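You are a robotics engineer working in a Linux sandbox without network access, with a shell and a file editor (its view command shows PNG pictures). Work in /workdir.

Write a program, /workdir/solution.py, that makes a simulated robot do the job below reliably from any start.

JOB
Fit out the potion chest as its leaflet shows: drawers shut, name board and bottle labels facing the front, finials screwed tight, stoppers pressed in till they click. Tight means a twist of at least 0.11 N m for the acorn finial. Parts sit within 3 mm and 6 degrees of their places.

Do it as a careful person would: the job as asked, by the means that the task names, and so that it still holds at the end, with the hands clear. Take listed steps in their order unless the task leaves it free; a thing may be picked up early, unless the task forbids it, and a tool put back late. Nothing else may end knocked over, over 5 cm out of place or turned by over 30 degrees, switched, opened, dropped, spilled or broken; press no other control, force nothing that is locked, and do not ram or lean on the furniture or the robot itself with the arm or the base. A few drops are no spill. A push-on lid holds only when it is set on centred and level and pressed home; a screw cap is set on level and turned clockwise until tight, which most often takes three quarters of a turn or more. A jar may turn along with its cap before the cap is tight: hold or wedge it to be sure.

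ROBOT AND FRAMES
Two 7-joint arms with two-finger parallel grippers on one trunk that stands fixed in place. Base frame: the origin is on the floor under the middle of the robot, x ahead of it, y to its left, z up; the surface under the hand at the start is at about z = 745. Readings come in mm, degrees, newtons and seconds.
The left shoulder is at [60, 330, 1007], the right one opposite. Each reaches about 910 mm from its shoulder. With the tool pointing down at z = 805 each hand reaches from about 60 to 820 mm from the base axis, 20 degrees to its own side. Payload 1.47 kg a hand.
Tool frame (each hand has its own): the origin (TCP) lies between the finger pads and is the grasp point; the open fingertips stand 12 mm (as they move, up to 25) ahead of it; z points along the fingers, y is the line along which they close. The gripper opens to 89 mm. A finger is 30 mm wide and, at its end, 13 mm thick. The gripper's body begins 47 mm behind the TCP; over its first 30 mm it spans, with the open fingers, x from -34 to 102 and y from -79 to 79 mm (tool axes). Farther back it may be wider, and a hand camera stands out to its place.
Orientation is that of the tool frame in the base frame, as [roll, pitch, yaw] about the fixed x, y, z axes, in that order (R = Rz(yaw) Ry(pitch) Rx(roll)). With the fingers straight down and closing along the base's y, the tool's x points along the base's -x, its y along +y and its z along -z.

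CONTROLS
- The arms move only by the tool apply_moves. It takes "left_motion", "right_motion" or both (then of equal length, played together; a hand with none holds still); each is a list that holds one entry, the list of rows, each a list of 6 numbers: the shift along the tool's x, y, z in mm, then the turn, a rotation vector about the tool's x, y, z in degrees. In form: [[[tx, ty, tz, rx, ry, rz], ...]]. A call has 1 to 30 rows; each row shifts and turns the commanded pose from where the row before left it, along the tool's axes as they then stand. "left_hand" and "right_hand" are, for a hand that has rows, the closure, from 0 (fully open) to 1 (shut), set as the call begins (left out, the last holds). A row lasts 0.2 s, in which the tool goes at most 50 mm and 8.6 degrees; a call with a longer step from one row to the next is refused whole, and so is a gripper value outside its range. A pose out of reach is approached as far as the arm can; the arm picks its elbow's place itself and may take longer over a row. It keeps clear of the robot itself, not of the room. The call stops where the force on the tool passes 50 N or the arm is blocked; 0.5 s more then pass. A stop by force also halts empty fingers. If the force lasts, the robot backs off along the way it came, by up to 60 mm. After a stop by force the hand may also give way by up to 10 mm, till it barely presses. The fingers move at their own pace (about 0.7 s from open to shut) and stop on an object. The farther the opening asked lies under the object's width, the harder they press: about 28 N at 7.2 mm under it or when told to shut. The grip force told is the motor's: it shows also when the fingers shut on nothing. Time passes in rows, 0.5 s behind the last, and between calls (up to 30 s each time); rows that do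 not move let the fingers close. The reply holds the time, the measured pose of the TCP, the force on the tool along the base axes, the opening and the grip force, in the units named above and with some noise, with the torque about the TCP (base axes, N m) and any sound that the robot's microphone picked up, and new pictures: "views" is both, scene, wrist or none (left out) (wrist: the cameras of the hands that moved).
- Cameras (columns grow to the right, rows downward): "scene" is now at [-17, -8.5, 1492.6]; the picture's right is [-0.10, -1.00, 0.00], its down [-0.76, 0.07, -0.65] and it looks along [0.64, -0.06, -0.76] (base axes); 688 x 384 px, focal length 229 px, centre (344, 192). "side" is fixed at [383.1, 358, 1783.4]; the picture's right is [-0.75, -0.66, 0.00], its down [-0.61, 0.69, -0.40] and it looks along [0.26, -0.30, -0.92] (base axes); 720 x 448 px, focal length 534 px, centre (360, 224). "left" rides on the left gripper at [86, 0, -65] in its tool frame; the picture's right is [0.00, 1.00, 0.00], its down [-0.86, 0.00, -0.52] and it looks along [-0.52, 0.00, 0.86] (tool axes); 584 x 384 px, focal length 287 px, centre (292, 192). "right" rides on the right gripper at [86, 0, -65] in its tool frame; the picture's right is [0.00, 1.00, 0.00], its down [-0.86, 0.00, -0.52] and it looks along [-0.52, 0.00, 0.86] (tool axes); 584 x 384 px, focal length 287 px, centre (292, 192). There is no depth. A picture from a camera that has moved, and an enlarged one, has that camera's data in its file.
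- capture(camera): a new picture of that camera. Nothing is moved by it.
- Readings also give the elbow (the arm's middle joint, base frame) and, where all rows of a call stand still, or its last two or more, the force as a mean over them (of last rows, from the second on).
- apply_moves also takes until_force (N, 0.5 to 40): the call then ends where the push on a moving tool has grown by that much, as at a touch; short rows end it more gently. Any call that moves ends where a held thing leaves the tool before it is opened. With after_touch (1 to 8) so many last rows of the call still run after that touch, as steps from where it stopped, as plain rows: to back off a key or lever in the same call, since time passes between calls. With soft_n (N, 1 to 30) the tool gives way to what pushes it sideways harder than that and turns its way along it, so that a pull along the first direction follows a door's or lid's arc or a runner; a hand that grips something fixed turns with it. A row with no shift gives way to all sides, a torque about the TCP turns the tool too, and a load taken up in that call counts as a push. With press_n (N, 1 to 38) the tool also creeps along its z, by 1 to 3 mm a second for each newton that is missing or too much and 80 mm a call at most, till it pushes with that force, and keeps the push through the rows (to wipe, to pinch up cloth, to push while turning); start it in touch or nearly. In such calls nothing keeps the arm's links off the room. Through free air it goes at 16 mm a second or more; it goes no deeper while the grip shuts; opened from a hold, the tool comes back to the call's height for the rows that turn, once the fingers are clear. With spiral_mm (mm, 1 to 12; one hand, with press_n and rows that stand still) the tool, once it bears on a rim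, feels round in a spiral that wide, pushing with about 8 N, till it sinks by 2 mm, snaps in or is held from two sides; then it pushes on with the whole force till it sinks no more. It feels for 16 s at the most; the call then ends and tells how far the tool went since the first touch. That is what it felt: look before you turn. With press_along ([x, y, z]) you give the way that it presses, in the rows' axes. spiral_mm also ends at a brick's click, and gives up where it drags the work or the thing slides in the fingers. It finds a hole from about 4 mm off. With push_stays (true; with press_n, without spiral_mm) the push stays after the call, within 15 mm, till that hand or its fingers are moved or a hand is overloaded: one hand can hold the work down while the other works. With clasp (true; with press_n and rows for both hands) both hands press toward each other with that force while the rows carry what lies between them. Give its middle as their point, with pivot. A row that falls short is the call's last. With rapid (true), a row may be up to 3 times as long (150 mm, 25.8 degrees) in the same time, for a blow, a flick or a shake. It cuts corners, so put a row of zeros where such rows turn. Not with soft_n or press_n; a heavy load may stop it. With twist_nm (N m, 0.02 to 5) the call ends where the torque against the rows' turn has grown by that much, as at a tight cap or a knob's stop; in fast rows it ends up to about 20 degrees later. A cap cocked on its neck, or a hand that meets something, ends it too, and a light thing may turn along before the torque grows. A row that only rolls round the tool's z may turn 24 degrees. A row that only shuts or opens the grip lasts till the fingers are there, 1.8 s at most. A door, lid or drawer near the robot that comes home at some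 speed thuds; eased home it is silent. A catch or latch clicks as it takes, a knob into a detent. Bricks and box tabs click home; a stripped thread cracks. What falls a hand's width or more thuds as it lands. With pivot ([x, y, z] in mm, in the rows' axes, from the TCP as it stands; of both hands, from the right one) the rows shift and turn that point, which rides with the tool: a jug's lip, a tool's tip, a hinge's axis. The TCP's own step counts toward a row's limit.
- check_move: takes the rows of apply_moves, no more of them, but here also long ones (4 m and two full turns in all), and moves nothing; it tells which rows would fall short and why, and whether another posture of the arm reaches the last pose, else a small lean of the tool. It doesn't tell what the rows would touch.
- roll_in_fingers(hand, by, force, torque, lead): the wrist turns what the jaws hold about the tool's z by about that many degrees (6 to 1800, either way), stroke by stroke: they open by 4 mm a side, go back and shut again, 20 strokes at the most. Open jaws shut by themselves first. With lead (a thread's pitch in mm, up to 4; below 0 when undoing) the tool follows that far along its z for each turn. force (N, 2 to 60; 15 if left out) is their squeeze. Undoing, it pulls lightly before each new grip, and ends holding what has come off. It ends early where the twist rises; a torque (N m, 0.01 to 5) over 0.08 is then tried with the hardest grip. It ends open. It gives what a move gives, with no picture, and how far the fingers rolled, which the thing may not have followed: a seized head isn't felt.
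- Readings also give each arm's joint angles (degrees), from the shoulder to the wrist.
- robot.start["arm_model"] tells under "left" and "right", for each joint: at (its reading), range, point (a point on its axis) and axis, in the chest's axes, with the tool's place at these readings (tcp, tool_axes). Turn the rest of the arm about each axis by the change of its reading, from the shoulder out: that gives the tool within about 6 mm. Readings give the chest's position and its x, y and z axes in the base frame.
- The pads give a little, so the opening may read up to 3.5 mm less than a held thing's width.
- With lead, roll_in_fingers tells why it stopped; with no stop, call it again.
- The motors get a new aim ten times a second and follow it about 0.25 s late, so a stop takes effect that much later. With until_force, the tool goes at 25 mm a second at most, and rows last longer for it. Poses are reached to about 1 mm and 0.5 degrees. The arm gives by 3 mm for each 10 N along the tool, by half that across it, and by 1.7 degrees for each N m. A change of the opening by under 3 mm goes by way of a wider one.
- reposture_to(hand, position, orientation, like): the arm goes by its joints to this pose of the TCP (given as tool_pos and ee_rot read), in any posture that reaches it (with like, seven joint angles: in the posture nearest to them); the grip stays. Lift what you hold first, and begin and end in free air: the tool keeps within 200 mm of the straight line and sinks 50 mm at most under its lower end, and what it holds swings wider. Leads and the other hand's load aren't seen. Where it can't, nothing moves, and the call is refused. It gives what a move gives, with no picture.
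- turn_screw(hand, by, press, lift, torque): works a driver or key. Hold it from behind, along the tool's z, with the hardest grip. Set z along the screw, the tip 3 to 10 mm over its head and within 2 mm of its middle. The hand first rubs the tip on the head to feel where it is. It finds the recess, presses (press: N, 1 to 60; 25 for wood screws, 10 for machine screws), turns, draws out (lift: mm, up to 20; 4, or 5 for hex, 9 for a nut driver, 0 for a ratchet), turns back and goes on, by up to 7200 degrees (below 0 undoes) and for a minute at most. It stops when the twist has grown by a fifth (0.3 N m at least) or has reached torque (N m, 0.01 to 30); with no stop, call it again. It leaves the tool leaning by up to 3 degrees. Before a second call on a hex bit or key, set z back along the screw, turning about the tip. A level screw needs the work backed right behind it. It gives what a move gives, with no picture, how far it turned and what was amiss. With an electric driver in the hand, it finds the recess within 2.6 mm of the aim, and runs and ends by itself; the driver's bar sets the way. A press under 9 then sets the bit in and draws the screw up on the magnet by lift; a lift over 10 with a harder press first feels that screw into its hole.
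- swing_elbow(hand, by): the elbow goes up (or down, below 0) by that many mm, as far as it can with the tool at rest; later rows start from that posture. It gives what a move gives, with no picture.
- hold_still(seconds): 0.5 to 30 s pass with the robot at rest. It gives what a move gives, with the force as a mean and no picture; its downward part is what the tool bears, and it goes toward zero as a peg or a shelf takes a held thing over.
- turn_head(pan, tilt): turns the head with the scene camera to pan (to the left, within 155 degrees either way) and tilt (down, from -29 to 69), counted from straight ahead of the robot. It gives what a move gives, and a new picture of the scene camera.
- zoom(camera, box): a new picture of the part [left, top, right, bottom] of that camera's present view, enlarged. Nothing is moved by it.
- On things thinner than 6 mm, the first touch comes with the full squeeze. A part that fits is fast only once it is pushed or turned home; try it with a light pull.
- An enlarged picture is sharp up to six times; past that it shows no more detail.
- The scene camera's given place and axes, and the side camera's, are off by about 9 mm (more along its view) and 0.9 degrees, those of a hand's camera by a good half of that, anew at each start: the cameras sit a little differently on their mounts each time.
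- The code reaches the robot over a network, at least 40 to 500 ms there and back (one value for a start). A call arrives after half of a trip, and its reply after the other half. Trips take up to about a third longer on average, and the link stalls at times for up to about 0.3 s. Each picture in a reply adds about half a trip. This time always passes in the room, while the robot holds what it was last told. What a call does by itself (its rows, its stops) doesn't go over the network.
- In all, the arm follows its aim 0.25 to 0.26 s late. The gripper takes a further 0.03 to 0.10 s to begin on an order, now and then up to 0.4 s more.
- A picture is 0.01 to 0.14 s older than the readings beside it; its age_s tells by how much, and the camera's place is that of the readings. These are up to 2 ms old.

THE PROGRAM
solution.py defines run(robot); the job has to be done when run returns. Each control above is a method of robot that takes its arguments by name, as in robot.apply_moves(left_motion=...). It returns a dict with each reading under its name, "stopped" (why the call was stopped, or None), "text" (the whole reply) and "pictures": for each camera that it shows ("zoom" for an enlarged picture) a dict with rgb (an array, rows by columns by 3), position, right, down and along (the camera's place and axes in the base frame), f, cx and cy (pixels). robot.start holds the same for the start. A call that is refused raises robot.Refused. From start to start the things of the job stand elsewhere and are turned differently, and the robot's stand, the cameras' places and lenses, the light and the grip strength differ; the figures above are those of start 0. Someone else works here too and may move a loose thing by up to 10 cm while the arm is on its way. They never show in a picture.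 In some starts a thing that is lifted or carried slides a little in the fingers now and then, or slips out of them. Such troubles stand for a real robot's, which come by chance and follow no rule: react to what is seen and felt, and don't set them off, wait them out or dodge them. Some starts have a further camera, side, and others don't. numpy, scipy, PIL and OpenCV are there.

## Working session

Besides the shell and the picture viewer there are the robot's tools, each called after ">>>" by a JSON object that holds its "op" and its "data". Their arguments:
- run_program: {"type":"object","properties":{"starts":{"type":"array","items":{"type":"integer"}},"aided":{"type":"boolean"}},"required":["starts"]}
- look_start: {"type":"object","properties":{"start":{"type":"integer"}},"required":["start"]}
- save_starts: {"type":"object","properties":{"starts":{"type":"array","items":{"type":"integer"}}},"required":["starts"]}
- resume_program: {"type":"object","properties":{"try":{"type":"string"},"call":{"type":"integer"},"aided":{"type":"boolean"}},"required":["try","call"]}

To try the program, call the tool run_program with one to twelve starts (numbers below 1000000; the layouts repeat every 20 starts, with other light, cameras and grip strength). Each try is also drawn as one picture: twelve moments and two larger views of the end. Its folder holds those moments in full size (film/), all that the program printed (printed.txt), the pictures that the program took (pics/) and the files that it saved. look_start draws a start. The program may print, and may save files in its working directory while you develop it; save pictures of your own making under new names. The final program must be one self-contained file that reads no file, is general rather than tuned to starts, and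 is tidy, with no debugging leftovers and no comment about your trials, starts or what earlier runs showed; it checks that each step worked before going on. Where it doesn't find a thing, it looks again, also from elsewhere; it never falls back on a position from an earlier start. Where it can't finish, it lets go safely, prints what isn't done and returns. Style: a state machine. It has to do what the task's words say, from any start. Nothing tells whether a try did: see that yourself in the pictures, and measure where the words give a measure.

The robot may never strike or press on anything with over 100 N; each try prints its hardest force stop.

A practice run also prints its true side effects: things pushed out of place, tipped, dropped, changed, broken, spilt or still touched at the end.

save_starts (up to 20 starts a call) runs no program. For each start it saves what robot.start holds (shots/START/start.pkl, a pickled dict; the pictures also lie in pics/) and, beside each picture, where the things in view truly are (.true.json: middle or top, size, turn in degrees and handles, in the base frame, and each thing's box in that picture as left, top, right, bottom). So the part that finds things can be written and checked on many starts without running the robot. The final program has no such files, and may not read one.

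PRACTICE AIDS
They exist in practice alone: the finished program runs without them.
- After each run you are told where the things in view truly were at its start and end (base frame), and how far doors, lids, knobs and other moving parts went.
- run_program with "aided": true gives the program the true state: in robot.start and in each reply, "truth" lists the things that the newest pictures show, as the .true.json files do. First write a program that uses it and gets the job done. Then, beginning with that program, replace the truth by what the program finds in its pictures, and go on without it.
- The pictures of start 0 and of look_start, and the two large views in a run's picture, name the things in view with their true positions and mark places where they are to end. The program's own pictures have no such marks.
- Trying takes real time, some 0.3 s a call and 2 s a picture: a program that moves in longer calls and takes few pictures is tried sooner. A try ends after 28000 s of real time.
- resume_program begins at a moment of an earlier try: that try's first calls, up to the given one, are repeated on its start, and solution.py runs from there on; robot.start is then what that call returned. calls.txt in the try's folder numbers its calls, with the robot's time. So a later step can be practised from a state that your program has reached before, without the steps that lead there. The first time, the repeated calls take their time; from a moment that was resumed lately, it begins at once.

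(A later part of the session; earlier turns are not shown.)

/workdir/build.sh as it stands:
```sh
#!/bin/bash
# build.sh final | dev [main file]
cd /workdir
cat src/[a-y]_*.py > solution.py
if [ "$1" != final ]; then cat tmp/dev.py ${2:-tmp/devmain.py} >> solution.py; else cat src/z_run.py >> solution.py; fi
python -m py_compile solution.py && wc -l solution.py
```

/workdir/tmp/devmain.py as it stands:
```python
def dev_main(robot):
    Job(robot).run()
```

```bash
cd /workdir; cat src/j_job.py
```

```text
# ----------------------------------------------------------------------- job

# For the first pictures: the tool's places, for the left hand, in the base frame.
OVERVIEWS = ((320, 180, 1140), (430, 230, 1140), (240, 160, 1180))
# For a camera's calibration: the last joint's angle, the lean and the distance of each picture.
TOUR = ((-150, 25, 230), (-150, -10, 320), (-75, 0, 210), (0, 0, 260), (75, 20, 230), (150, 0, 210))
# For a search: points in the project board's axes.
SEARCH_POINTS = ((0, 0), (-170, 0), (170, 0), (-170, 110), (170, 110), (-200, -100), (200, -100))
# Where a part that meets a rim is tried next, across its way.
PROBES = [np.zeros(2), *oval(1.3, 1.3, 6), *oval(2.6, 2.6, 8)]

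# How far a fit may shift and turn a thing: in the tool's axes, in the chest's and in the base frame.
IN_HAND, SLIDING, SINKING = (2, 0.7, 0.03, 0.1, 0.3, 0.3), (5, 0.7, 5, 0.3, 8, 3), (0.3, 0.7, 5, 0.3, 5, 0.3)
EDGE_ON, FACE_ON = (0.03, 0.7, 0.03, 0.1, 0.03, 0.3), (6, 0.03, 6, 0.03, 8, 0.03)
IN_SEAT, IN_SOCKET, ASKEW = (0.6, 0.6, 0.6, 0.5, 0.5, 5), (2, 2, 0.3, 1, 1, 5), (0.6, 0.6, 0.6, 3, 3, 8)
AS_SEEN, FROM_AFAR = (20, 20, 1, 0.3, 0.3, 20), (15, 15, 15, 1, 1, 1)
FINIAL_TORQUE, FINIAL_PITCH = 0.17, 1.25
MOST_TROUBLES, MOST_REVIEWS = 60, 2


class State(Enum):
    SURVEY = auto()
    CALIBRATE = auto()
    SEARCH = auto()
    REVIEW = auto()
    CHOOSE = auto()
    APPROACH = auto()
    GRASP = auto()
    DRAG = auto()
    LIFT = auto()
    SET_DOWN = auto()
    UNLOAD = auto()
    ALIGN = auto()
    INSERT = auto()
    SLOT = auto()
    SHUT = auto()
    SCREW = auto()
    PRESS = auto()
    CHECK = auto()
    INSPECT = auto()
    RECOVER = auto()
    GIVE_UP = auto()
    FINISH = auto()
    END = auto()


class Job:
    """The state machine: each state is the method of its name, which gives the next state."""

    def __init__(self, robot):
        self.robot, self.scene = robot, Scene()
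        self.hands = [Hand(robot, side) for side in ("left", "right")]
        self.hand, self.part, self.plan = self.hands[0], None, None
        self.surveyed, self.calibrated, self.troubles, self.reviews = False, [], 0, 0
        self.onlooker = None    # the hand that last measured the chest from its front
        self.looks = 0          # how many viewpoints the present search has tried

    def run(self, state=State.SURVEY):
        while state is not State.END:
            try:
                state = getattr(self, state.name.lower())()
            except (Trouble, self.robot.Refused) as trouble:
                print(f"{state.name.lower()}: {trouble}")
                self.troubles += 1
                state = {State.GIVE_UP: State.FINISH, State.FINISH: State.END}.get(
                    state, State.RECOVER if self.troubles < MOST_TROUBLES else State.GIVE_UP)

    # Helpers

    def other(self, hand):
        return self.hands[hand is self.hands[0]]

    def park(self, hand):
        if length(hand.tool[:3, 3] - parking(hand)[:3, 3]) > 20:
            self.hand = hand
            travel(self.scene, hand, parking(hand))

    def use(self, hand):
        """Makes a hand the working one, with the other out of its way."""
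        self.park(self.other(hand))
        self.hand = hand

    def look_at(self, point, heading, distance):
        """A view of a point by the working hand, as nearly along a heading as its wrist allows, or None."""
        hand = self.hand
        wrists = sorted(range(-160, 161, 20),
                        key=lambda wrist: abs(wrap(hand.bearing(point) - hand.sign * wrist + 180 - heading)))
        for wrist, lean in product(wrists, (15, 0)):
            tool = vantage(self.scene, hand, point, wrist, lean, distance)
            if tool is not None:
                travel(self.scene, hand, tool)
                return hand.look()
        return None

    def front_view(self, point, distance):
        """A view of a point of the chest from its front, which also corrects the chest's pose."""
        self.hand.open(FULL_OPENING)
        view = self.look_at(point, yaw_of(self.scene.chest.where) + 90, distance)
        if view is None:
            raise Trouble("the chest cannot be brought into view")
        self.sight_chest(view)
        self.onlooker = self.hand
        return view

    def touch_board(self):
        """The project board's height, felt with the fingertips at a bare spot, or None."""
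        scene, hand = self.scene, self.hand
        hand.shut()
        doubts, level, near, points = 0, None, hand.shoulder + (400, 200 * hand.sign, 0), scene.obstacles()
        for spot in chain(*(free_spots(scene, near, room)[::3] for room in (60, 42))):
            tool = pointing_down(spot + (fingertip_reach(0) + 20) * UP, hand.bearing(spot) + 90 * hand.sign)
            only_tips = gap(raised(tool, -30), gripper_boxes(0)[2:], points) > 15
            if only_tips and effort(scene, hand, [raised(tool, HOVER), tool], 0, points) < 0.5:
                travel(scene, hand, raised(tool, HOVER))
                if doubts < 6 and not scene.bare(spot, hand.look()):
                    doubts += 1
                    continue
                free = hand.move(tool, step=5, until_force=TOUCH)
                felt = free and not hand.shift(-45 * UP, step=2, until_force=TOUCH)
                if felt:
                    hand.shift(-0.7 * UP)
                    level = hand.tool[2, 3] - fingertip_reach(0)
                hand.move(raised(tool, HOVER))
                if felt:
                    break
        hand.open(FULL_OPENING)
        return level

    def sight_chest(self, view):
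        """Corrects the chest's pose from a view."""
        scene, chest = self.scene, self.scene.chest
        score, where = best_of(scene.fit(chest, scene.resting(chest, chest.where), [view], reach, AS_SEEN, turns=False)
                               for reach in (3, 10))
        if score > PRESENT:
            scene.place(chest, where)
        elif scene.in_sight(chest, view)[1] > 0.1:
            chest.seen = False
            raise Trouble("the chest is not where it was")

    def sight_load(self, view, least=PRESENT / 2):
        """Corrects, from its own camera's view, how the working hand holds its part."""
        hand, part = self.hand, self.part
        if part.kind is Kind.NAME_BOARD:
            hand.regard(self.scene.fit(part, part.where, [view], 3, EDGE_ON, hand.tool, turns=False)[1])
            return
        slack = np.add(IN_HAND, (0, 0, 0, 0, 0, 5 * (part.kind is Kind.BOTTLE and hand.grasp.lean < 40)))
        # A small part's size in the picture hardly tells its distance; where it has moved, it has most likely sunk.
        reach, loose, margin = (13, SINKING, -0.1) if part.round and hand.grasp.lean < 25 else (7, SLIDING, 0.1)
        score, where = self.scene.fit_either(part, view, (part.where, 4, slack), (part.where, reach, loose), hand.tool,
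                                             margin=margin)
        hand.askew = score < least
        if hand.askew:
            raise Trouble(f"the {part.name} does not sit in the fingers as it did")
        hand.regard(where)

    def sight_name_board(self):
        """Corrects how the name board hangs over the chest from the head, as its hand's camera sees only its edge."""
        scene, hand, part, chest = self.scene, self.hand, self.part, self.scene.chest
        view = head_view(self.robot, apply(chest.where, (0, 0, 130)), 260)
        seen = judge(chest.shape, [chest.where], [view], (), 50)[2]
        for reach in (12, 4):
            view.nominal = chest.where @ inverse(seen) @ view.nominal
            score, seen = scene.fit(chest, chest.where, [view], reach, FROM_AFAR, turns=False)
        view.nominal = chest.where @ inverse(seen) @ view.nominal
        pitches = [hand.tool @ pose(turn=(0, pitch, 0)) @ hand.hold for pitch in range(-20, 21, 4)]
        guess = judge(part.shape, pitches, [view], scene.around(part), 0)[2]
        own_score, where = scene.fit(part, guess, [view], 10, FACE_ON, hand.tool, turns=False)
        if score > PRESENT and own_score > LIKELY:
            hand.regard(where)

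    def sight_others(self, view):
        """Notes which of the things on the board have left their places."""
        scene = self.scene
        for other in scene.things(self.part, *scene.fittings()):
            agreement, share = scene.in_sight(other, view)
            if share > 0.7 and agreement < 0 and scene.fit(other, other.where, [view], 5, turns=False)[0] < PRESENT:
                scene.update(other, [view], least=SURE)

    def seat(self):
        """The pose that the part in hand is to take; from above, its height is better known by touch than by sight."""
        in_chest = self.part.seat if self.plan.seat is None else self.plan.seat
        seat, host = self.scene.chest.where @ in_chest, self.part.host
        if self.part.kind is not Kind.DRAWER:
            seat[2, 3] = self.scene.level + in_chest[2, 3]
        if host:
            seat[:2, 3] = apply(host.where, BOTTLE_HEIGHT * UP)[:2]
        return seat

    def tool_for(self, where):
        """The tool's pose that puts the part in hand at a pose."""
        return where @ inverse(self.hand.hold)

    def outside(self):
        """How far out from its seat, along its way, the part is."""
        return (inverse(self.seat()) @ self.part.where)[:3, 3] @ self.part.way

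    def let_go(self, rise):
        hand = self.hand
        hand.open(hand.opening + SPARE_OPENING + 2)
        hand.shift(rise * UP)

    def sight_fitting(self, part, view, slack=None, turns=False, least=PRESENT):
        """Corrects the pose of a part that the chest bears; gives whether the view shows it there."""
        chest, out = self.scene.chest.where, np.r_[np.abs(part.way), 0, 0, 0]
        firm, loose = slack or IN_SEAT + 2 * out, 6 * out + (IN_SEAT if part.kind is Kind.DRAWER else ASKEW)
        score, where = self.scene.fit_either(part, view, (chest @ part.seat, 4, firm), (part.where, 7, loose),
                                             chest, turns)
        there = score > (FITTED if part.pressed else least)
        if there:
            part.in_chest = part.seat
            self.scene.place(part, where)
        return there

    # States

    def survey(self):
        """Finds the project board and the things on it, roughly, and feels its height."""
        scene = self.scene
        for x, y, z in OVERVIEWS:
            views = []
            for hand in self.hands:
                tool = pointing_down((x, -y * hand.sign, z), 180)
                hand.reposture(tool, hand.posture(tool))
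                views.append(hand.look())
            if scene.find_board(views):
                for least, view, part in product((SURE, LIKELY), views[::-1], [scene.chest] + scene.parts):
                    if not part.seen:
                        scene.update(part, [view], least=least)
            if scene.chest.seen and len(scene.missing()) < 6:
                break
        else:
            print("the chest and its parts were not found")
            return State.GIVE_UP
        levels = []
        for hand in self.hands:
            self.use(hand)
            levels += filter(None, [self.touch_board()])
        if not levels:
            raise Trouble("the project board was not felt")
        scene.set_level(np.mean(levels) if np.ptp(levels) < 1.5 else min(levels))
        self.surveyed = True
        return State.CALIBRATE

    def calibrate(self):
        """Learns how the next hand's camera sits on its mount."""
        scene = self.scene
        self.use(next(hand for hand in self.hands[::-1] if hand not in self.calibrated))
        point = apply(scene.board.where, (70 * self.hand.sign - 60, 0, 25))
        tools = [vantage(scene, self.hand, point, *stand) for stand in TOUR]
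        views = []
        for tool in tools:
            if tool is not None:
                travel(scene, self.hand, tool)
                views.append(self.hand.look())
        scene.calibrate(self.hand.eye, views)
        self.calibrated.append(self.hand)
        return State.CHOOSE

    def search(self):
        """Looks for the things whose places are not known, from one side after the other."""
        scene = self.scene
        lost = [part for part in scene.missing() if part.where is not None]
        points = [part.middle for part in lost[:1]] + [apply(scene.board.where, (u, v, 25)) for u, v in SEARCH_POINTS]
        for part in lost if scene.chest.seen and not self.hand.load else []:
            seat, part.in_chest = scene.chest.where @ part.seat, None
            if part.tries and length((part.where - seat)[:2, 3]) < 20:
                part.where = part.out(seat, part.short)
                if self.sight_fitting(part, self.front_view(part.middle, 190), least=LIKELY):
                    return State.CHOOSE
        for heading, point in list(product((0, 180, 90, -90), points))[self.looks:]:
            least, self.looks = max(SURE - 0.05 * self.looks, LIKELY), self.looks + 1
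            if not self.hand.load:
                self.use(min(self.hands, key=lambda hand: length(hand.shoulder - point) - 100 * (hand is self.hand)))
                self.hand.open(FULL_OPENING)
            view = self.look_at(point, heading, 300)
            for part in scene.missing() if view else []:
                scene.update(part, [view], least=least)
            if not scene.missing():
                return State.CHOOSE
        print("not found:", ", ".join(part.name for part in scene.missing()))
        return State.REVIEW

    def review(self):
        """Where the work does not get on, stops trusting the places of the loose parts, and seeks them all anew."""
        self.reviews, self.looks = self.reviews + 1, 0
        if self.reviews > MOST_REVIEWS:
            return State.GIVE_UP
        self.park(self.hand)
        for part in self.scene.things(self.hand.load, self.scene.chest, *self.scene.fittings()):
            part.seen = False
        return State.SEARCH

    def choose(self):
        """Picks the leaflet's next part, or the chest where that has to be moved first, and plans for it."""
        scene = self.scene
        waiting = [part for part in scene.parts if not part.done]
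        if len(self.calibrated) < 2:
            return State.CALIBRATE if self.surveyed else State.SURVEY
        if scene.missing():
            return State.SEARCH
        self.looks = 0
        if not waiting:
            return State.INSPECT
        step = [part for part in waiting if part.kind is waiting[0].kind]
        if self.hand.load and self.hand.askew:
            return State.UNLOAD
        if self.hand.load:
            self.part.tries += 1
            if self.part.tries > MOST_TRIES:
                return State.GIVE_UP
            regrasp = self.part.tries % 3 == 0 and self.part.kind is not Kind.NAME_BOARD
            again = not regrasp and plan_part(scene, [self.hand], self.part)
            self.plan = again or plan_rest(scene, self.hand)
            return State.SET_DOWN if self.plan.seat is None else State.ALIGN
< truncated lines 317-329 >
...e {step[0].name}")
            return State.REVIEW
        return State.SHUT if ajar else State.APPROACH

    def approach(self):
        """Brings the open hand over the thing, and makes sure that it is still there."""
        scene, part, grasp = self.scene, self.part, self.plan.grasp
        self.use(self.plan.hand)
        hand, expected = self.hand, self.plan.start
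        scene.place(part, expected)
        if part.kind is Kind.DRAWER and self.plan.seat is not None and self.onlooker is not hand:
            self.front_view(apply(self.seat(), part.shape.middle), 190)
        room = clearance(scene, expected @ grasp.tool, grasp.width + SPARE_OPENING, scene.obstacles(part))
        hand.open(grasp.width + np.clip(2 * room, SPARE_OPENING, 24))
        try:
            travel(scene, hand, raised(expected @ grasp.tool, HOVER))
        except Trouble as trouble:
            raise part.missed(str(trouble)) if part.fallen else trouble
        view = hand.look()
        if part.in_chest is not None:
            self.sight_chest(view)
            return State.GRASP
        turns = part.kind in (Kind.DRAWER, Kind.BOTTLE) and grasp in part.grasps
        if not scene.update(part, [view], turns):
            raise part.missed(f"the {part.name} is not where it was")
        self.sight_others(view)
        if part.fallen:
            part.spin_towards(expected)
        elif part.round:
            part.where = upright(part.where[:3, 3], yaw_of(expected))
        elif turns and part.kind is Kind.BOTTLE and apply(inverse(part.where), view.camera[:3, 3])[1] > -25:
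            part.spin_towards(spun(expected, 120))      # its label is out of sight: look for it farther on
        shift, turn = difference(expected, part.where)
        in_reach = taking(scene, hand, grasp, part.where, scene.obstacles(part)) < np.inf
        as_planned = length(shift) < 12 and length(turn) < (12 if part.tries < 4 else 45)
        return State.GRASP if in_reach and as_planned and not scene.missing() else State.CHOOSE

    def grasp(self):
        """Lowers the fingers round the thing, centres them and shuts them."""
        scene, hand, part, grasp = self.scene, self.hand, self.part, self.plan.grasp
        hand.move(raised(part.where @ grasp.tool, HOVER))
        if not hand.move(part.where @ grasp.tool, step=5, until_force=TOUCH):
            raise Trouble(f"the fingers met something on their way down to the {part.name}")
        view = hand.look()
        score, where = scene.fit(part, part.where, [view], 4, turns=False)
        agreement, share = scene.in_sight(part, view)
        if score > PRESENT:
            scene.place(part, where)
        elif share > 0.3 and agreement < -0.3:
            raise part.missed(f"the {part.name} is not between the fingers")
        hand.settle(part.where @ grasp.tool, 0.7, UP * (not part.fallen))
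        hand.shut()
        if abs(hand.opening - grasp.width) > (7 if part.fallen else 4):
            raise part.missed(f"the fingers did not shut on the {part.name} as they should")
        hand.take(part)
        if part.round and part.in_chest is not None and self.outside() < part.entry - 2.5:
            return State.SCREW if part.kind is Kind.FINIAL else State.PRESS
        part.in_chest = None
        return State.DRAG if part is scene.chest else State.LIFT

    def drag(self):
        """Slides the chest over the board."""
        scene, hand = self.scene, self.hand
        arrived = hand.follow([self.tool_for(where) for where in drag_path(scene, self.plan.spot)], until_force=15)
        scene.place(scene.chest, scene.resting(scene.chest, scene.chest.where))
        self.let_go(HOVER)
        self.sight_chest(hand.look())
        self.onlooker = None
        if not arrived:
            raise Trouble("the chest caught on something")
        return State.CHOOSE

    def lift(self):
        """Lifts the part clear, and sees how it is held."""
        hand, part, hold = self.hand, self.part, self.hand.hold
        if not hand.shift(HOVER * UP, step=5, until_force=12):
            raise Trouble(f"the {part.name} is stuck")
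        if self.plan.grasp.rough:
            return State.UNLOAD
        self.sight_load(hand.look(), LIFTED if part.round and part.tries > 1 else PRESENT / 2)
        if part.kind is Kind.BOTTLE and self.plan.seat is not None and hand.hold[2, 3] > hold[2, 3] + 6:
            self.plan = plan_rest(self.scene, hand)     # it has slid, and hangs by its lip
        return State.SET_DOWN if self.plan.seat is None else State.ALIGN

    def set_down(self):
        """Stands the part on the board, to be taken again another way."""
        scene, hand, part, spot = self.scene, self.hand, self.part, self.plan.spot
        travel(scene, hand, self.tool_for(raised(spot, HOVER)))
        view = hand.look()
        self.sight_load(view)
        self.sight_others(view)
        if not hand.move(self.tool_for(raised(spot, 5)), step=5, until_force=TOUCH):
            raise Trouble(f"the {part.name} met something on its way down")
        hand.settle(self.tool_for(raised(spot, 3)), 1.0)
        hand.shift(-8 * UP, step=1, until_force=TOUCH)
        scene.place(part, scene.resting(part, part.where))
        self.let_go(HOVER)
        return State.CHOOSE

    def unload(self):
        """Lowers the part, which may hang lower than it did, till it touches a free spot, and lets it settle there."""
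        scene, hand, part = self.scene, self.hand, self.part
        goal = self.tool_for((self.plan if self.plan.seat is None else plan_rest(scene, hand)).spot)
        hand.regard(raised(part.where, -50))
        travel(scene, hand, raised(goal, HOVER + 20))
        hand.shift(-200 * UP, step=4, until_force=TOUCH)
        self.let_go(HOVER)
        part.seen = False
        return State.CHOOSE

    def align(self):
        """Carries the part to the chest and lines it up with its seat, measuring both in the same pictures."""
        scene, hand, part = self.scene, self.hand, self.part
        travel(scene, hand, self.tool_for(part.stops(self.seat())[0]))
        for stop in (0, 1):
            view = hand.look()
            if stop == 0 or part.kind is not Kind.DRAWER:
                self.sight_chest(view)
            if part.kind is Kind.NAME_BOARD:
                self.sight_name_board()
            self.sight_load(view)
            if part.host and not self.sight_fitting(part.host, view, IN_SOCKET):
                raise Trouble(f"the {part.host.name} is not in its socket")
            if stop == 0:
                hand.move(self.tool_for(part.stops(self.seat())[0]))
                if not hand.move(self.tool_for(part.stops(self.seat())[1]), step=5, until_force=TOUCH):
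                    raise Trouble(f"the {part.name} met something on its way to the chest")
        return State.SLOT if part.kind is Kind.NAME_BOARD else State.INSERT

    def insert(self):
        """Pushes the part in along its way; where it meets a rim, tries again a little to the side."""
        scene, hand, part, seat = self.scene, self.hand, self.part, self.seat()
        across, hand.sounds = np.array([(1, 0, 0), np.cross(part.way, (1, 0, 0))]), ""
        for probe in PROBES:
            line = seat @ pose(probe @ across)
            hand.settle(self.tool_for(part.out(line, part.entry + 2.5)), 0.45, seat[:3, :3] @ part.way)
            goal = part.out(line, part.short - (0 if part.kind is Kind.DRAWER else 3))
            hand.move(self.tool_for(goal), step=1.5, until_force=TOUCH + 1)
            if self.outside() < part.entry - 2.5:
                break
            hand.move(self.tool_for(part.out(line, part.entry + 2.5)))
        else:
            raise Trouble(f"the {part.name} does not go in")
        for _ in range(4):
            if self.outside() < part.short + 1.2:
                break
            goal = part.out(part.where, part.short - 2 - self.outside())
            hand.move(self.tool_for(goal), step=1.5, until_force=TOUCH + 1)
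        regrasp = part.round and (hand.grasp.lean > 7 or length((hand.grasp.tool - part.grasps[0].tool)[:3, 3]) > 4)
        if self.outside() > part.short + 3.5 and not regrasp:
            raise Trouble(f"the {part.name} sticks on its way in")
        part.in_chest = inverse(scene.chest.where) @ part.where
        if part.round and not regrasp:
            return State.SCREW if part.kind is Kind.FINIAL else State.PRESS
        self.let_go(HOVER)
        if regrasp:
            scene.place(part, part.out(seat, min(self.outside(), part.short + 2.5)))
            return State.CHOOSE
        if part.kind is Kind.BOTTLE:
            return State.CHECK
        self.plan = plan_push(scene, [hand, self.other(hand)], part)
        return State.SHUT

    def slot(self):
        """Lowers the name board between the posts, swaying it at first so that both of its ends find their slots."""
        hand, part, seat = self.hand, self.part, self.seat()

        def higher_end():
            """An end that rests on a post only tips the board in the fingers, so this is seen rather than felt."""
            self.sight_name_board()
            return apply(inverse(seat) @ part.where, [(-85, 0, 0), (85, 0, 0)])[:, 2].max()

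        for sway in (1.4, 2.0, 2.6, 2.0):
            hand.settle(self.tool_for(part.out(seat, part.entry + 2)), 0.45)
            hand.follow([self.tool_for(part.out(seat, part.entry) @ step) for step in swaying(sway)], until_force=10)
            if higher_end() < part.entry - 3:
                break
            hand.shift(10 * UP)
        else:
            raise Trouble("the name board does not go into its slots")
        for _ in range(4):
            hand.move(self.tool_for(part.out(seat, self.outside())), step=1.5)
            hand.move(self.tool_for(part.out(seat, -2)), step=1.5, until_force=7)
            if higher_end() < 4:
                part.in_chest = inverse(self.scene.chest.where) @ part.where
                self.let_go(HOVER)
                return State.CHECK
        raise Trouble("the name board sticks on its way in")

    def shut(self):
        """Pushes the drawer home by its knob, with the shut fingers."""
        self.use(self.plan.hand)
        scene, hand, part, push, seat = self.scene, self.hand, self.part, self.plan.grasp.tool, self.seat()
        hand.shut()
        travel(scene, hand, raised(self.plan.start, HOVER) @ push)
        if not hand.move(self.plan.start @ push, step=5, until_force=TOUCH):
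            raise Trouble(f"the fingers met something before the {part.name}")
        hand.move(part.out(seat, 6) @ push, step=4, until_force=TOUCH + 1)
        hand.move(part.out(seat, -5) @ push, step=1, until_force=TOUCH + 1)
        left = apply(inverse(seat) @ hand.tool @ inverse(push), (0, 0, 0)) @ part.way
        scene.place(part, part.out(seat, left if left > 4 else 0))
        hand.move(part.out(part.where, 12) @ push, step=10)
        hand.shift(HOVER * UP)
        return State.CHECK

    def screw(self):
        """Rolls the finial down its stud till it is so tight that a fresh twist hardly turns it."""
        scene, hand, part = self.scene, self.hand, self.part
        for _ in range(8):
            rolled = hand.roll(720, force=15, torque=FINIAL_TORQUE, lead=FINIAL_PITCH)
            resists = "torque asked" in hand.stopped
            tight = resists and abs(rolled) < 40
            if tight or hand.stopped and not resists:
                break
        scene.place(part, self.seat())
        hand.shift(50 * UP)
        if not tight:
            raise Trouble(f"the {part.name} does not tighten")
        return State.CHECK

    def press(self):
        """Presses the stopper till it clicks, harder where it does not."""
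        hand, part = self.hand, self.part
        for force in (8, 15, 25):
            hand.shift(-10 * UP, step=1, until_force=force)
            clicked = "snap" in hand.sounds or "click" in hand.sounds
            if clicked:
                break
        self.scene.place(part, self.seat())
        self.let_go(45)
        if not clicked and not part.pressed:
            part.pressed = True
            raise Trouble(f"the {part.name} did not click")
        return State.CHECK

    def check(self):
        """Looks from the chest's front whether the part sits in its place."""
        part = self.part
        if not self.sight_fitting(part, self.front_view(part.middle, 190), turns=part.kind is not Kind.DRAWER):
            part.seen, part.in_chest = False, None
            raise Trouble(f"the {part.name} is not in the chest")
        if not part.seated:
            raise Trouble(f"the {part.name} does not sit in its place")
        part.done = True
        return State.CHOOSE

    def inspect(self):
        """Looks the whole chest over, one half after the other, for a part that has left its place since."""
        scene = self.scene
        for side in (-1, 1):
            view = self.front_view(apply(scene.chest.where, (50 * side, 0, 110)), 240)
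            for part in [part for part in scene.parts if side * part.seat[0, 3] >= 0]:
                if not (self.sight_fitting(part, view) and part.seated):
                    self.part, part.done = part, False
                    part.tries += 1
                    return State.CHECK if part.tries <= MOST_TRIES else State.GIVE_UP
        return State.FINISH

    def recover(self):
        """Backs the hand away from what went wrong; it keeps a part that is free to come along."""
        scene, hand = self.scene, self.hand
        part, chest = hand.load, scene.chest
        corners = part and apply(part.where, part.shape.corners)
        if part and part.kind is Kind.DRAWER and gap(chest.where, bounds(chest.shape), corners) < 5:
            hand.move(self.tool_for(part.out(part.where, part.entry + 8 - self.outside())), step=3, until_force=10)
        if part is chest or part and part.in_chest is not None:
            self.let_go(0)
        elif not part and hand.opening < 80:
            hand.open(hand.opening + 12)
        if clearance(scene, hand.tool, hand.opening, scene.obstacles(hand.load), hand.load, hand.hold) < 30:
            higher, _ = lifted(hand, hand.tool, hand.tool[2, 3] + 60) or (raised(hand.tool, 60), None)
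            if not hand.move(higher, step=5, until_force=12):
                self.let_go(60)
        return State.CHOOSE

    def give_up(self):
        """Stands what the working hand still holds on the board."""
        if self.hand.load:
            self.unload()
        return State.FINISH

    def finish(self):
        """Tells what is not done and takes the hands clear."""
        waiting = [part.name for part in self.scene.parts if not part.done]
        print("not done: " + ", ".join(waiting) if waiting else "the chest is fitted out")
        if self.hand.load:
            self.hand.shift(-300 * UP, step=5, until_force=TOUCH)
            self.let_go(HOVER)
        self.park(self.hand)
        return State.END
```

```bash
cd /workdir; grep -n "TROUBLE" runs/048_start246/trace.txt | cut -c1-200; grep -n "stopped" runs/048_start246/calls.txt | grep -v "as much as" | head; grep -n "stopped on its way" src/*.py; cat src/h_paths.py
```

```text
311:   TROUBLE the name board is not where it was
src/e_hand.py:140:            raise Trouble(f"the {self.side} arm was stopped on its way")


# --------------------------------------------------------------------- paths

CLUTTER_HEIGHT = 70     # how high unknown things on the table are taken to be
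ELBOW_LIMIT = 545       # how far right of the project board's middle an elbow may go, short of the side wall


def clearance(scene, tool, opening, points, load=None, hold=None):
    """The room that the gripper, and what it holds, has to the points and to the board."""
    pieces = [(tool, gripper_boxes(opening))] + ([(tool @ hold, bounds(load.shape))] if load else [])
    return min(min(gap(frame, boxes, points), lowest(frame, boxes) - scene.ground(frame[:3, 3]))
               for frame, boxes in pieces)


def arm_room(scene, hand, joints, points):
    """The room that the arm has to the points, to what else may lie on the table, and to the side wall."""
    middles = hand.forearm(joints)
    near = points[points[:, 2] > middles[:, 2].min() - ARM_RADIUS - 40]
    room = cdist(middles, near).min(initial=middles[:, 2].min() - scene.level - CLUTTER_HEIGHT) - ARM_RADIUS
    return min(room, ELBOW_LIMIT - apply(inverse(scene.board.where), middles[-1])[0])


def lifted(hand, tool, height):
    """The pose raised to a height, and drawn in to the shoulder or turned as far as the arm needs, with its posture."""
    tool = raised(tool, max(height - tool[2, 3], 0))
    inwards = unit((hand.shoulder - tool[:3, 3]) * (1, 1, 0))
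    for distance, turn in product(range(0, 120, 15), (0, 8, -8, 16, -16)):
        drawn = nudged(tool, distance * inwards, turn * UP)
        joints = hand.posture(drawn)
        if joints is not None:
            return drawn, joints
    return None


def travel(scene, hand, goal):
    """Takes the hand to a pose in free air, by the lowest way on which it clears everything."""
    final = hand.posture(goal)
    if final is None:
        raise Trouble(f"the {hand.side} hand cannot reach its place")
    points = scene.obstacles(hand.load)

    def room(joints):
        """The room that the arm has in a posture, and the tool's place seen from above."""
        tool = hand.chain(joints)[0]
        return min(clearance(scene, tool, hand.opening, points, hand.load, hand.hold),
                   arm_room(scene, hand, joints, points)), tool[:2, 3]

    def room_to_turn(joints):
        """The room that the gripper has in a posture, whichever way it faces."""
        tools = (nudged(hand.chain(joints)[0], 0, yaw * UP) for yaw in range(0, 360, 45))
        return min(clearance(scene, tool, hand.opening, points, hand.load, hand.hold) for tool in tools)

    def clear(first, last, margin, roll):
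        """Whether a leg keeps the margin, or above a tight end as much room as that end has.

        Where the forearm rolls farther than roll, the robot may take the gripper the other way round.
        """
        if abs(last[4] - first[4]) > roll and min(room_to_turn(first), room_to_turn(last)) < margin:
            return False
        count = int(np.abs((last - first) * (6, 6, 4, 4, 3, 3, 1)).max() / 8) + 2
        return all(there >= min(margin, *(least - 3 + 0.1 * length(place - end) for least, end in ends))
                   for there, place in map(room, np.linspace(first, last, count)[1:-1]))

    def stairs(tool, height):
        heights = np.linspace(tool[2, 3], height, max(int((height - tool[2, 3] + 95) / 100), 0) + 1)
        return [lifted(hand, tool, step) for step in heights[1:]]

    ends = [room(hand.joints), room(final)]
    heights = np.arange(min(hand.tool[2, 3], goal[2, 3]), scene.level + 420, 20)
    for care, height in product(((15, 90), (15, 360), (5, 360)), heights):
        stops = stairs(hand.tool, height) + stairs(goal, height)[::-1] + [(goal, final)]
        if any(stop is None for stop in stops):
            continue
        postures = [hand.joints] + [joints for _, joints in stops]
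        if all(clear(first, last, *care) for first, last in zip(postures, postures[1:])):
            for tool, joints in stops:
                if abs(joints[0] - hand.joints[0]) > 55:
                    halfway = (joints + hand.joints) / 2
                    hand.reposture(hand.chain(halfway)[0], halfway)
                hand.reposture(tool, joints)
            return
    raise Trouble(f"there is no clear way for the {hand.side} hand")


def swaying(sway):
    """Poses of the name board that sink past the posts' tops while each of its ends sways to a beat of its own."""
    beats = np.arange(1, 61)
    width = sway * np.interp(beats, (0, 35, 54, 60), (0.2, 1, 1, 0))
    along, left, right = 0.6 * width * np.sin(0.45 * beats), width * np.sin(0.7 * beats), width * np.sin(0.95 * beats)
    return [upright((x, (first + last) / 2, 1.5 - 0.15 * beat), np.degrees((last - first) / (2 * POST_X)))
            for beat, x, first, last in zip(beats, along, left, right)]


def parking(hand):
    """Where an idle hand waits, beside its own shoulder."""
    return pointing_down(hand.shoulder + (270, -160 * hand.sign, 90), 100 * hand.sign)


def vantage(scene, hand, point, wrist, lean, distance):
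    """A pose, clear of everything, from which the hand's camera looks at a point; wrist is its last joint's angle."""
    points = scene.obstacles(hand.load)
    turn = pointing_down((0, 0, 0), hand.bearing(point) - hand.sign * wrist, lean)
    for farther in range(0, 200, 25):
        tool = pose(point - apply(turn @ hand.camera, (0, 0, distance + farther))) @ turn
        joints = hand.posture(tool) if clearance(scene, tool, hand.opening, points) > 35 else None
        if joints is not None and arm_room(scene, hand, joints, points) > 15:
            return tool
    return None
```

```bash
cd /workdir; cat src/e_hand.py; grep -n "reposture" runs/048_start246/trace.txt | grep "\[.*'" | head; 
```

```text
# ---------------------------------------------------------------------- arms

FULL_OPENING = 88.9
TOUCH = 3.0
FULL_STRETCH, WRIST_LIMIT, LEAN_BACK_LIMIT = 638, 166, -60
WRIST_BACK, WRIST_OFFSET, ARM_RADIUS = 247, 76, 60
SWINGS = (0, 35, -35, 65, -65)


class Trouble(Exception):
    """A step did not go as planned."""


def pointing_down(place, yaw, lean=0.0):
    """A tool pose with the camera towards yaw; a lean tips the gripper's body towards the camera's side."""
    return upright(place, yaw) @ pose(turn=(0, lean, 0)) @ pose(turn=(180, 0, 0))


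class Hand:
    """One arm with its gripper and camera, and the part that it holds."""

    def __init__(self, robot, side):
        self.robot, self.side, self.sign = robot, side, 1 if side == "right" else -1
        self.eye, self.sounds = Eye(), ""
        self.load, self.origin, self.hold, self.held_width = None, None, None, 0.0
        self.askew = False      # whether the load has turned in the fingers, so that its pose is not known
        self.read(robot.start)
        self.camera = inverse(self.tool) @ camera_of(robot.start["pictures"][side])
        self.view(robot.start)

        model = robot.start["arm_model"][side]
        trunk = framed(robot.start["chest position"], robot.start["chest axes"])
        self.rest, self.rest_joints = trunk @ framed(model["tcp"], model["tool_axes"]), np.array(model["at"])
        self.limits = np.array(model["range"]).T
        self.points, self.axes = apply(trunk, model["point"]), unit(model["axis"] @ trunk[:3, :3].T)
        self.shoulder = self.points[0]
        self.twists = np.zeros((7, 4, 4))
        self.twists[:, :3, :3] = np.cross(np.eye(3), self.axes[:, None])
        self.twists[:, :3, 3] = np.cross(self.points, self.axes)

    def chain(self, joints):
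        """The tool's pose at these joint angles, and a point on and the direction of each joint's axis."""
        angles = np.radians(joints - self.rest_joints)[:, None, None]
        links = np.eye(4) + np.sin(angles) * self.twists + (1 - np.cos(angles)) * self.twists @ self.twists
        for index in range(1, 7):
            links[index] = links[index - 1] @ links[index]
        points, axes = (np.einsum("nij,nj->ni", links[:, :3, :3], rows) for rows in (self.points, self.axes))
        return links[6] @ self.rest, points + links[:, :3, 3], axes

    def forearm(self, joints):
        """Points along the middle of the wrist and of the forearm."""
        tool, points, _ = self.chain(joints)
        flange, wrist, elbow = apply(tool, (0, 0, -WRIST_BACK)), points[5], points[3]
        return np.vstack([np.linspace(flange, wrist, 3), np.linspace(wrist, elbow, 9)])

    def bearing(self, point):
        return np.degrees(np.arctan2(point[1] - self.shoulder[1], point[0] - self.shoulder[0]))

    def solve(self, tool, swing):
        """The joint angles that reach a pose with the third joint at swing, or None."""
        joints = np.array([self.sign * self.bearing(tool[:3, 3]) - swing / 2, 15, swing, 100, 0, 65, 0])
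        joints[6] = self.sign * rotation_of(inverse(self.chain(joints)[0]) @ tool)[2]
        free = [0, 1, 3, 4, 5, 6]
        for _ in range(18):
            now, points, axes = self.chain(joints)
            error = np.concatenate(difference(now, tool))
            if np.abs(error).max() < 0.2:
                joints[6] = wrap(joints[6])
                return joints
            slopes = np.c_[np.radians(np.cross(axes, now[:3, 3] - points)), axes][free]
            step = np.linalg.solve(slopes @ slopes.T + 0.002 * np.eye(6), slopes @ error)
            joints[free] += step * min(1, 20 / np.abs(step).max())
        return None

    def stretch(self, tool):
        """About how far from the shoulder the wrist is when the tool has this pose."""
        flange = apply(tool, (0, 0, -WRIST_BACK)) - self.shoulder
        along = flange @ tool[:3, 2]
        return np.hypot(along, length(flange - along * tool[:3, 2]) - WRIST_OFFSET)

    def at_ease(self, tool):
        """Whether a pose is in reach with some to spare, and without swinging the elbow out."""
        wrist = wrap(self.bearing(tool[:3, 3]) - yaw_of(tool))
        return abs(wrist) < WRIST_LIMIT - 4 and 260 < self.stretch(tool) < FULL_STRETCH - 14

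    def reaches(self, tool):
        return self.at_ease(tool) or self.stretch(tool) < FULL_STRETCH - 4 and self.posture(tool) is not None

    def posture(self, tool):
        """Easy joint angles for a pose, with the elbow high and swung outwards no more than needed, or None."""
        if self.stretch(tool) > FULL_STRETCH:
            return None
        for swing in SWINGS:
            joints = self.solve(tool, swing)
            if joints is None or abs(joints[6]) > WRIST_LIMIT or joints[1] < LEAN_BACK_LIMIT or swing * joints[1] < 0:
                continue
            within = ((joints > self.limits[0] + 5) & (joints < self.limits[1] - 5)).all()
            if within and self.chain(joints)[1][3, 2] > self.shoulder[2] + 40:
                return joints
        return None

    def read(self, reply, aim=None):
        """Takes over a reply's readings; aim is the pose that the tool was sent to."""
        side = self.side
        self.reply, self.stopped = reply, reply.get("stopped") or ""
        turn = Rotation.from_euler("xyz", reply[f"{side}_ee_rot"], degrees=True)
        self.tool = pose(reply[f"{side}_tool_pos"], turn.as_rotvec(degrees=True))
        self.joints, self.opening = np.array(reply[f"{side}_joint angles"]), reply[f"{side}_grip_width"]
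        self.force = length(reply[f"{side}_wrist_force"])
        self.sounds += "".join(line for line in reply["text"].splitlines() if "heard" in line)
        self.aim = self.tool if aim is None or self.stopped else aim
        if self.load:
            self.load.where = self.tool @ self.hold
            if self.opening < 0.6 * self.held_width or "held" in self.stopped:
                self.load.seen = False
                name, self.load = self.load.name, None
                raise Trouble(f"the {name} slipped out of the fingers")

    def view(self, reply):
        fingers = Body(finger_shape(round(self.opening)), self.tool)
        return View(reply["pictures"][self.side], self.tool @ self.camera, self.eye, [fingers])

    def look(self):
        """A picture that is taken at rest, together with the readings."""
        self.follow([self.aim], views="wrist")
        return self.view(self.reply)

    def reposture(self, tool, joints):
        """Takes the arm to a pose by its joints; where the robot declines that, along the same way in guarded steps."""
        angles = Rotation.from_matrix(tool[:3, :3]).as_euler("xyz", degrees=True)
        try:
            self.read(self.robot.reposture_to(hand=self.side, position=tool[:3, 3].tolist(),
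                                              orientation=angles.tolist(), like=joints.tolist()), tool)
        except self.robot.Refused:
            stops = [self.aim] + [self.chain(step)[0] for step in np.linspace(self.joints, joints, 12)[1:-1]] + [tool]
            self.follow([step for leg in zip(stops, stops[1:]) for step in between(*leg, 15, 5)], until_force=10)
        if length(self.tool[:3, 3] - tool[:3, 3]) > 8:
            raise Trouble(f"the {self.side} arm was stopped on its way")

    def follow(self, poses, opening=None, wait=0, **options):
        """Moves the tool through the poses; gives False where it was stopped short."""
        steps = [inverse(first) @ last for first, last in zip([self.aim] + poses, poses)]
        rows = [[*change[:3, 3].tolist(), *rotation_of(change).tolist()] for change in steps] + [[0] * 6] * wait
        if opening is not None:
            options[f"{self.side}_hand"] = float(np.clip(1 - opening / FULL_OPENING, 0, 1))
        for first in range(0, len(rows), 30):
            self.read(self.robot.apply_moves(**{f"{self.side}_motion": [rows[first:first + 30]]}, **options),
                      poses[-1])
            if self.stopped:
                return False
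        return True

    def move(self, goal, step=15.0, **options):
        return self.follow(between(self.aim, goal, step, 4), **options)

    def shift(self, offset, **options):
        return self.move(nudged(self.aim, offset), **options)

    def settle(self, goal, tolerance, way=UP):
        """Brings the tool to the goal, across a way, more exactly than one move does, unless it touches something."""
        shift, turn = difference(self.tool, goal)
        for attempt in range(12):
            across = shift - 0.8 * (shift @ way) * way
            if length(across) < tolerance + 0.04 * attempt and length(turn) < 0.6 + 0.06 * attempt:
                return
            if self.force > 2 * TOUCH:
                break
            share = 1.0 if length(shift) > 2 else 0.6
            self.move(nudged(self.aim, share * shift, share * turn), step=5)
            shift, turn = difference(self.tool, goal)
        if length(shift) > 3:
            raise Trouble(f"the {self.side} hand does not get to its place")

    def open(self, opening):
        self.load = None
        self.move(self.aim, opening=opening, wait=3)

    def shut(self):
        self.move(self.aim, opening=0, wait=4)

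    def take(self, body):
        """Notes that the fingers hold a body: where it was taken, its pose in the tool's axes and its width."""
        self.load, self.origin, self.hold = body, body.where, inverse(self.tool) @ body.where
        self.held_width, self.askew = self.opening, False

    def regard(self, where):
        """Notes where the part in hand is seen to be."""
        self.load.where, self.hold = where, inverse(self.tool) @ where

    @property
    def grasp(self):
        return Grasp(inverse(self.hold), self.held_width)

    def roll(self, angle, **options):
        """Rolls the part between the fingers, and leaves them open; gives how far they rolled."""
        self.load = None
        self.read(self.robot.roll_in_fingers(hand=self.side, by=angle, **options))
        return self.reply["fingers rolled"]


def head_view(robot, point, half_width):
    """An enlarged view, by the head's camera, of what lies round a point."""
    x, y, z = point - robot.start["pictures"]["scene"]["position"]
    pan, tilt = np.degrees([np.arctan2(y, x), np.arctan2(-z, np.hypot(x, y))]).tolist()
    picture = robot.turn_head(pan=pan, tilt=tilt)["pictures"]["scene"]
    whole = View(picture, camera_of(picture), Eye(), [])
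    middle, half = whole.project(point), half_width * whole.scale(point) * whole.size / whole.size[0]
    picture = robot.zoom(camera="scene", box=np.r_[middle - half, middle + half].round().tolist())["pictures"]["zoom"]
    return View(picture, camera_of(picture), Eye(), [])
```

```bash
cd /workdir; cat tmp/stress4.py; grep -n "^== " runs/048_start246/trace.txt | awk '{print}' | grep -A3 -B3 "ALIGN" | grep -B3 -A3 RECOVER | cut -c1-150
```

```text
def dev_main(robot):
    job = Job(robot); S = job.scene; P = S.parts
    rng = np.random.default_rng(int(abs(robot.start['pictures']['left']['rgb'].astype(int).sum())) % 100000)
    drops = {P[rng.integers(4, 10)], P[rng.integers(10, 14)]}; due = []
    al, cal, ch = Job.align, Job.calibrate, Job.choose
    def calibrate(self):
        state = cal(self)
        if len(self.calibrated) == 2 and abs(wrap(yaw_of(S.chest.where) + 90)) > 30:
            p = P[3]; S.place(p, S.resting(p, S.chest.where @ pose((12, 42, 0)))); note('   FORCED false name board')
        return state
    def drop(self):
        h, p = self.hand, self.part
        if p not in drops: return al(self)
        drops.remove(p); spots = free_spots(self.scene, p.middle, 55, p)[:25]; a = rng.uniform(0, 6.28)
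        goal = self.tool_for(upright(spots[rng.integers(len(spots))] + 85 * UP, yaw_of(p.where)))
        travel(self.scene, h, goal)
        k = 48 if p.kind is Kind.BOTTLE else 35; h.move(h.aim @ pose(turn=(k * np.cos(a), k * np.sin(a), 0))); h.shift(-25 * UP); h.open(60); p.seen = False; h.move(goal)
        note('   FORCED DROP', p.name); due.append(1)
        raise Trouble('forced drop of ' + p.name)
    def choose(self):
        if due and not S.missing():
            due.clear(); self.reviews = 0; note('   FORCED review'); return State.REVIEW
        return ch(self)
    Job.align, Job.calibrate, Job.choose = drop, calibrate, choose
    job.run()
952:== CHECK call 542 teal bottle's stopper left cpu 141
--
974:== LIFT call 554 orange bottle's stopper left cpu 143
985:== RECOVER call 561 orange bottle's stopper left cpu 143
987:== CHOOSE call 562 orange bottle's stopper left cpu 143
988:== ALIGN call 562 orange bottle's stopper left cpu 143
1010:== INSERT call 569 orange bottle's stopper left cpu 145
```

```bash
cd /workdir; sed -n 972,1012p runs/048_start246/trace.txt | cut -c1-260; sed -n 555,566p runs/048_start246/calls.txt | cut -c1-400
```

```text
553 1377s apply l [ 332.2 -159.5  794. ] F [-0.6 -0.7 -0.3] w 28.7 J7 -69.5  
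554 1379s apply l [ 332.7 -159.3  793.9] F [-0.1  0.  -0.1] w 20.3 J7 -69.6  
== LIFT call 554 orange bottle's stopper left cpu 143
555 1383s apply l [ 331.9 -159.7  873. ] F [0.4 0.4 0.1] w 20.3 J7 -69.6 12 
556 capture left [('cork stopper', [331.0, -160.0, 849.0], 90.0, 0)] 
      fit orange bottle's stopper 0.77 [0.12 0.08 0.  ] [-0.03  0.    0.  ] @ [ 332.   -159.74  848.5 ] -41.6
      fit orange bottle's stopper 0.80 [ 0.12 -0.02  0.11] [-1.  0. -0.] @ [ 331.94 -159.81  848.61] -41.6
      hold [-0.08 -0.12 -0.  ] [-0.    0.03 -0.  ]  true-est [ 0.86  0.57 -0.51] 0 0
557 1385s repos l [ 332.4 -159.9  942.9] F [ 0.  -0.3  0.2] w 20.3 J7 -70.5  
558 1386s repos l [ 331.8 -159.4 1012.6] F [0.5 0.1 0.4] w 20.3 J7 -70.4  
559 1388s repos l [ 536.5 -119.  1012.3] F [-0.6 -0.2  0.3] w 20.3 J7 -88.7  
560 1389s repos l [ 547.  -129.6  944.8] F [-0.5  0.9 -0.1] w 20.3 J7 -88.5  
561 1390s repos l [ 547.8 -131.5  885. ] F [ 0.2 -1.2 10.2] w 20.3 J7 -88.9  
== RECOVER call 561 orange bottle's stopper left cpu 143
562 1393s apply l [ 548.1 -132.   945.4] F [0.  0.2 0.2] w 20.3 J7 -88.6 12 
== CHOOSE call 562 orange bottle's stopper left cpu 143
== ALIGN call 562 orange bottle's stopper left cpu 143
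563 1395s repos l [ 537.1 -121.7 1025.8] F [ 0.1 -0.4 -0.2] w 20.3 J7 -88.2  
564 1396s repos l [ 418.3 -172.  1025.3] F [0.5 0.7 1.1] w 20.3 J7 -104.6  
565 1397s repos l [ 418.6 -172.5  950.8] F [ 0.  -0.6 -0.4] w 20.3 J7 -104.2  
566 capture left [('potions name', [465.0, -138.0, 931.0], -79.0, 0), ('cork stopper', [418.0, -172.0, 926.0], 62.0, 0)] 
      fit chest 1.16 [-0.01  0.22  0.41] [-0.    0.01  0.08] @ [ 428.52 -145.88  855.01] -79.4
      fit chest 1.17 [-0.    0.22  0.41] [0.   0.02 0.09] @ [ 428.52 -145.88  855.01] -79.4
      fit orange bottle's stopper 0.86 [-0.01  0.01  0.  ] [-0.03  0.   -0.  ] @ [ 418.87 -172.16  926.2 ] -69.6
      fit orange bottle's stopper 0.87 [-0.02  0.01 -0.02] [-0.98  0.02 -0.  ] @ [ 418.85 -172.14  926.18] -69.6
      hold [-0.01  0.01 -0.  ] [-0.    0.03  0.  ]  true-est [0.76 0.45 0.19] 0 0
      fit orange bottle 1.15 [-0.52  0.35  0.07] [-0.01  0.15  1.48] @ [ 419.24 -172.53  853.58] -77.9
      fit orange bottle 1.15 [ 0.08 -0.26  0.67] [0.34 0.17 1.7 ] @ [ 418.99 -172.6   854.35] -77.8
567 1400s apply l [ 418.8 -172.   950.2] F [-0.7  0.2  0.3] w 20.3 J7 -104.2  
568 1401s apply l [ 418.9 -172.1  929.7] F [0.5 0.1 0. ] w 20.3 J7 -104.1 3.0 
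569 capture left [('potions name', [465.0, -138.0, 931.0], -79.0, 0), ('cork stopper', [409.0, -124.0, 892.0], 81.0, 0), ('cork stopper', [418.0, -172.0, 906.0], 62.0, 0)] 
      fit chest 1.15 [0.25 0.03 0.31] [ 0.02 -0.01 -0.01] @ [ 428.6  -146.09  854.9 ] -79.4
      fit chest 1.15 [0.25 0.03 0.31] [ 0.02 -0.   -0.01] @ [ 428.6 -146.1  854.9] -79.4
      fit orange bottle's stopper 0.86 [-0.02 -0.14 -0.  ] [-0.05  0.    0.  ] @ [ 418.63 -172.39  905.6 ] -69.6
      fit orange bottle's stopper 0.86 [-0.01 -0.02 -0.08] [-1.2   0.01 -0.  ] @ [ 418.74 -172.36  905.52] -69.6
      hold [ 0.14  0.02 -0.  ] [-0.    0.05 -0.  ]  true-est [ 0.46  0.58 -0.41] 0 0
      fit orange bottle 1.28 [-0.58  0.39  0.07] [-0.05  0.15  1.58] @ [ 419.34 -172.67  853.48] -77.8
      fit orange bottle 1.30 [-0.01 -0.28  0.75] [0.26 0.04 0.07] @ [ 419.04 -172.79  854.22] -77.9
== INSERT call 569 orange bottle's stopper left cpu 145
570 1404s apply l [ 419.7 -172.3  928.5] F [-0.1 -0.1 -1. ] w 20.3 J7 -103.9  
571 1406s apply l [ 419.8 -172.8  915.9] F [-0.9 -0.2  0.8] w 20.3 J7 -103.6 4.0 ['heard: snap', 'stopped in row 11 (left hand): TOUCH; the commanded pose now lies on t']
555 1382.8 s apply_moves
556 1383.6 s apply_moves
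557 1385.2 s reposture_to
558 1386.3 s reposture_to
559 1387.8 s reposture_to
560 1388.8 s reposture_to
561 1389.8 s reposture_to
562 1393.3 s apply_moves
563 1394.7 s reposture_to
564 1396.1 s reposture_to
565 1397.2 s reposture_to
566 1398.0 s apply_moves
```

```bash
cd /workdir; ./build.sh final; cp solution.py tmp/final_v2.py; tail -8 solution.py; head -30 solution.py; grep -n -i -E "truth|open\(\"|pickle|debug|todo|start [0-9]" solution.py; awk 'length>120' solution.py | wc -l
```

```text
2295 solution.py
            self.hand.shift(-300 * UP, step=5, until_force=TOUCH)
            self.let_go(HOVER)
        self.park(self.hand)
        return State.END


def run(robot):
    Job(robot).run()
"""Fits out the potion chest as its leaflet shows.

The order is the leaflet's: drawers, name board, finials, bottles, stoppers.
Things are found by fitting models of them to the hand cameras' pictures, and
a state machine (class Job) takes each part from where it lies to its place.

Lengths are in mm, angles in degrees, forces in N.  A pose is a 4 x 4 matrix.
The chest's axes are x to the right, y to the back and z up, seen from its
front; every part has the same axes when it sits in its place.
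"""
from dataclasses import dataclass, field, replace
from enum import Enum, auto
from functools import cached_property, lru_cache
from itertools import chain, product

import cv2
import numpy as np
from scipy.spatial import ConvexHull
from scipy.spatial.distance import cdist
from scipy.spatial.transform import Rotation


# ------------------------------------------------------------------ geometry

UP = np.array([0.0, 0.0, 1.0])


def pose(place=(0, 0, 0), turn=(0, 0, 0)):
    """The pose with this origin and this rotation vector."""
    matrix = np.eye(4)
0
```

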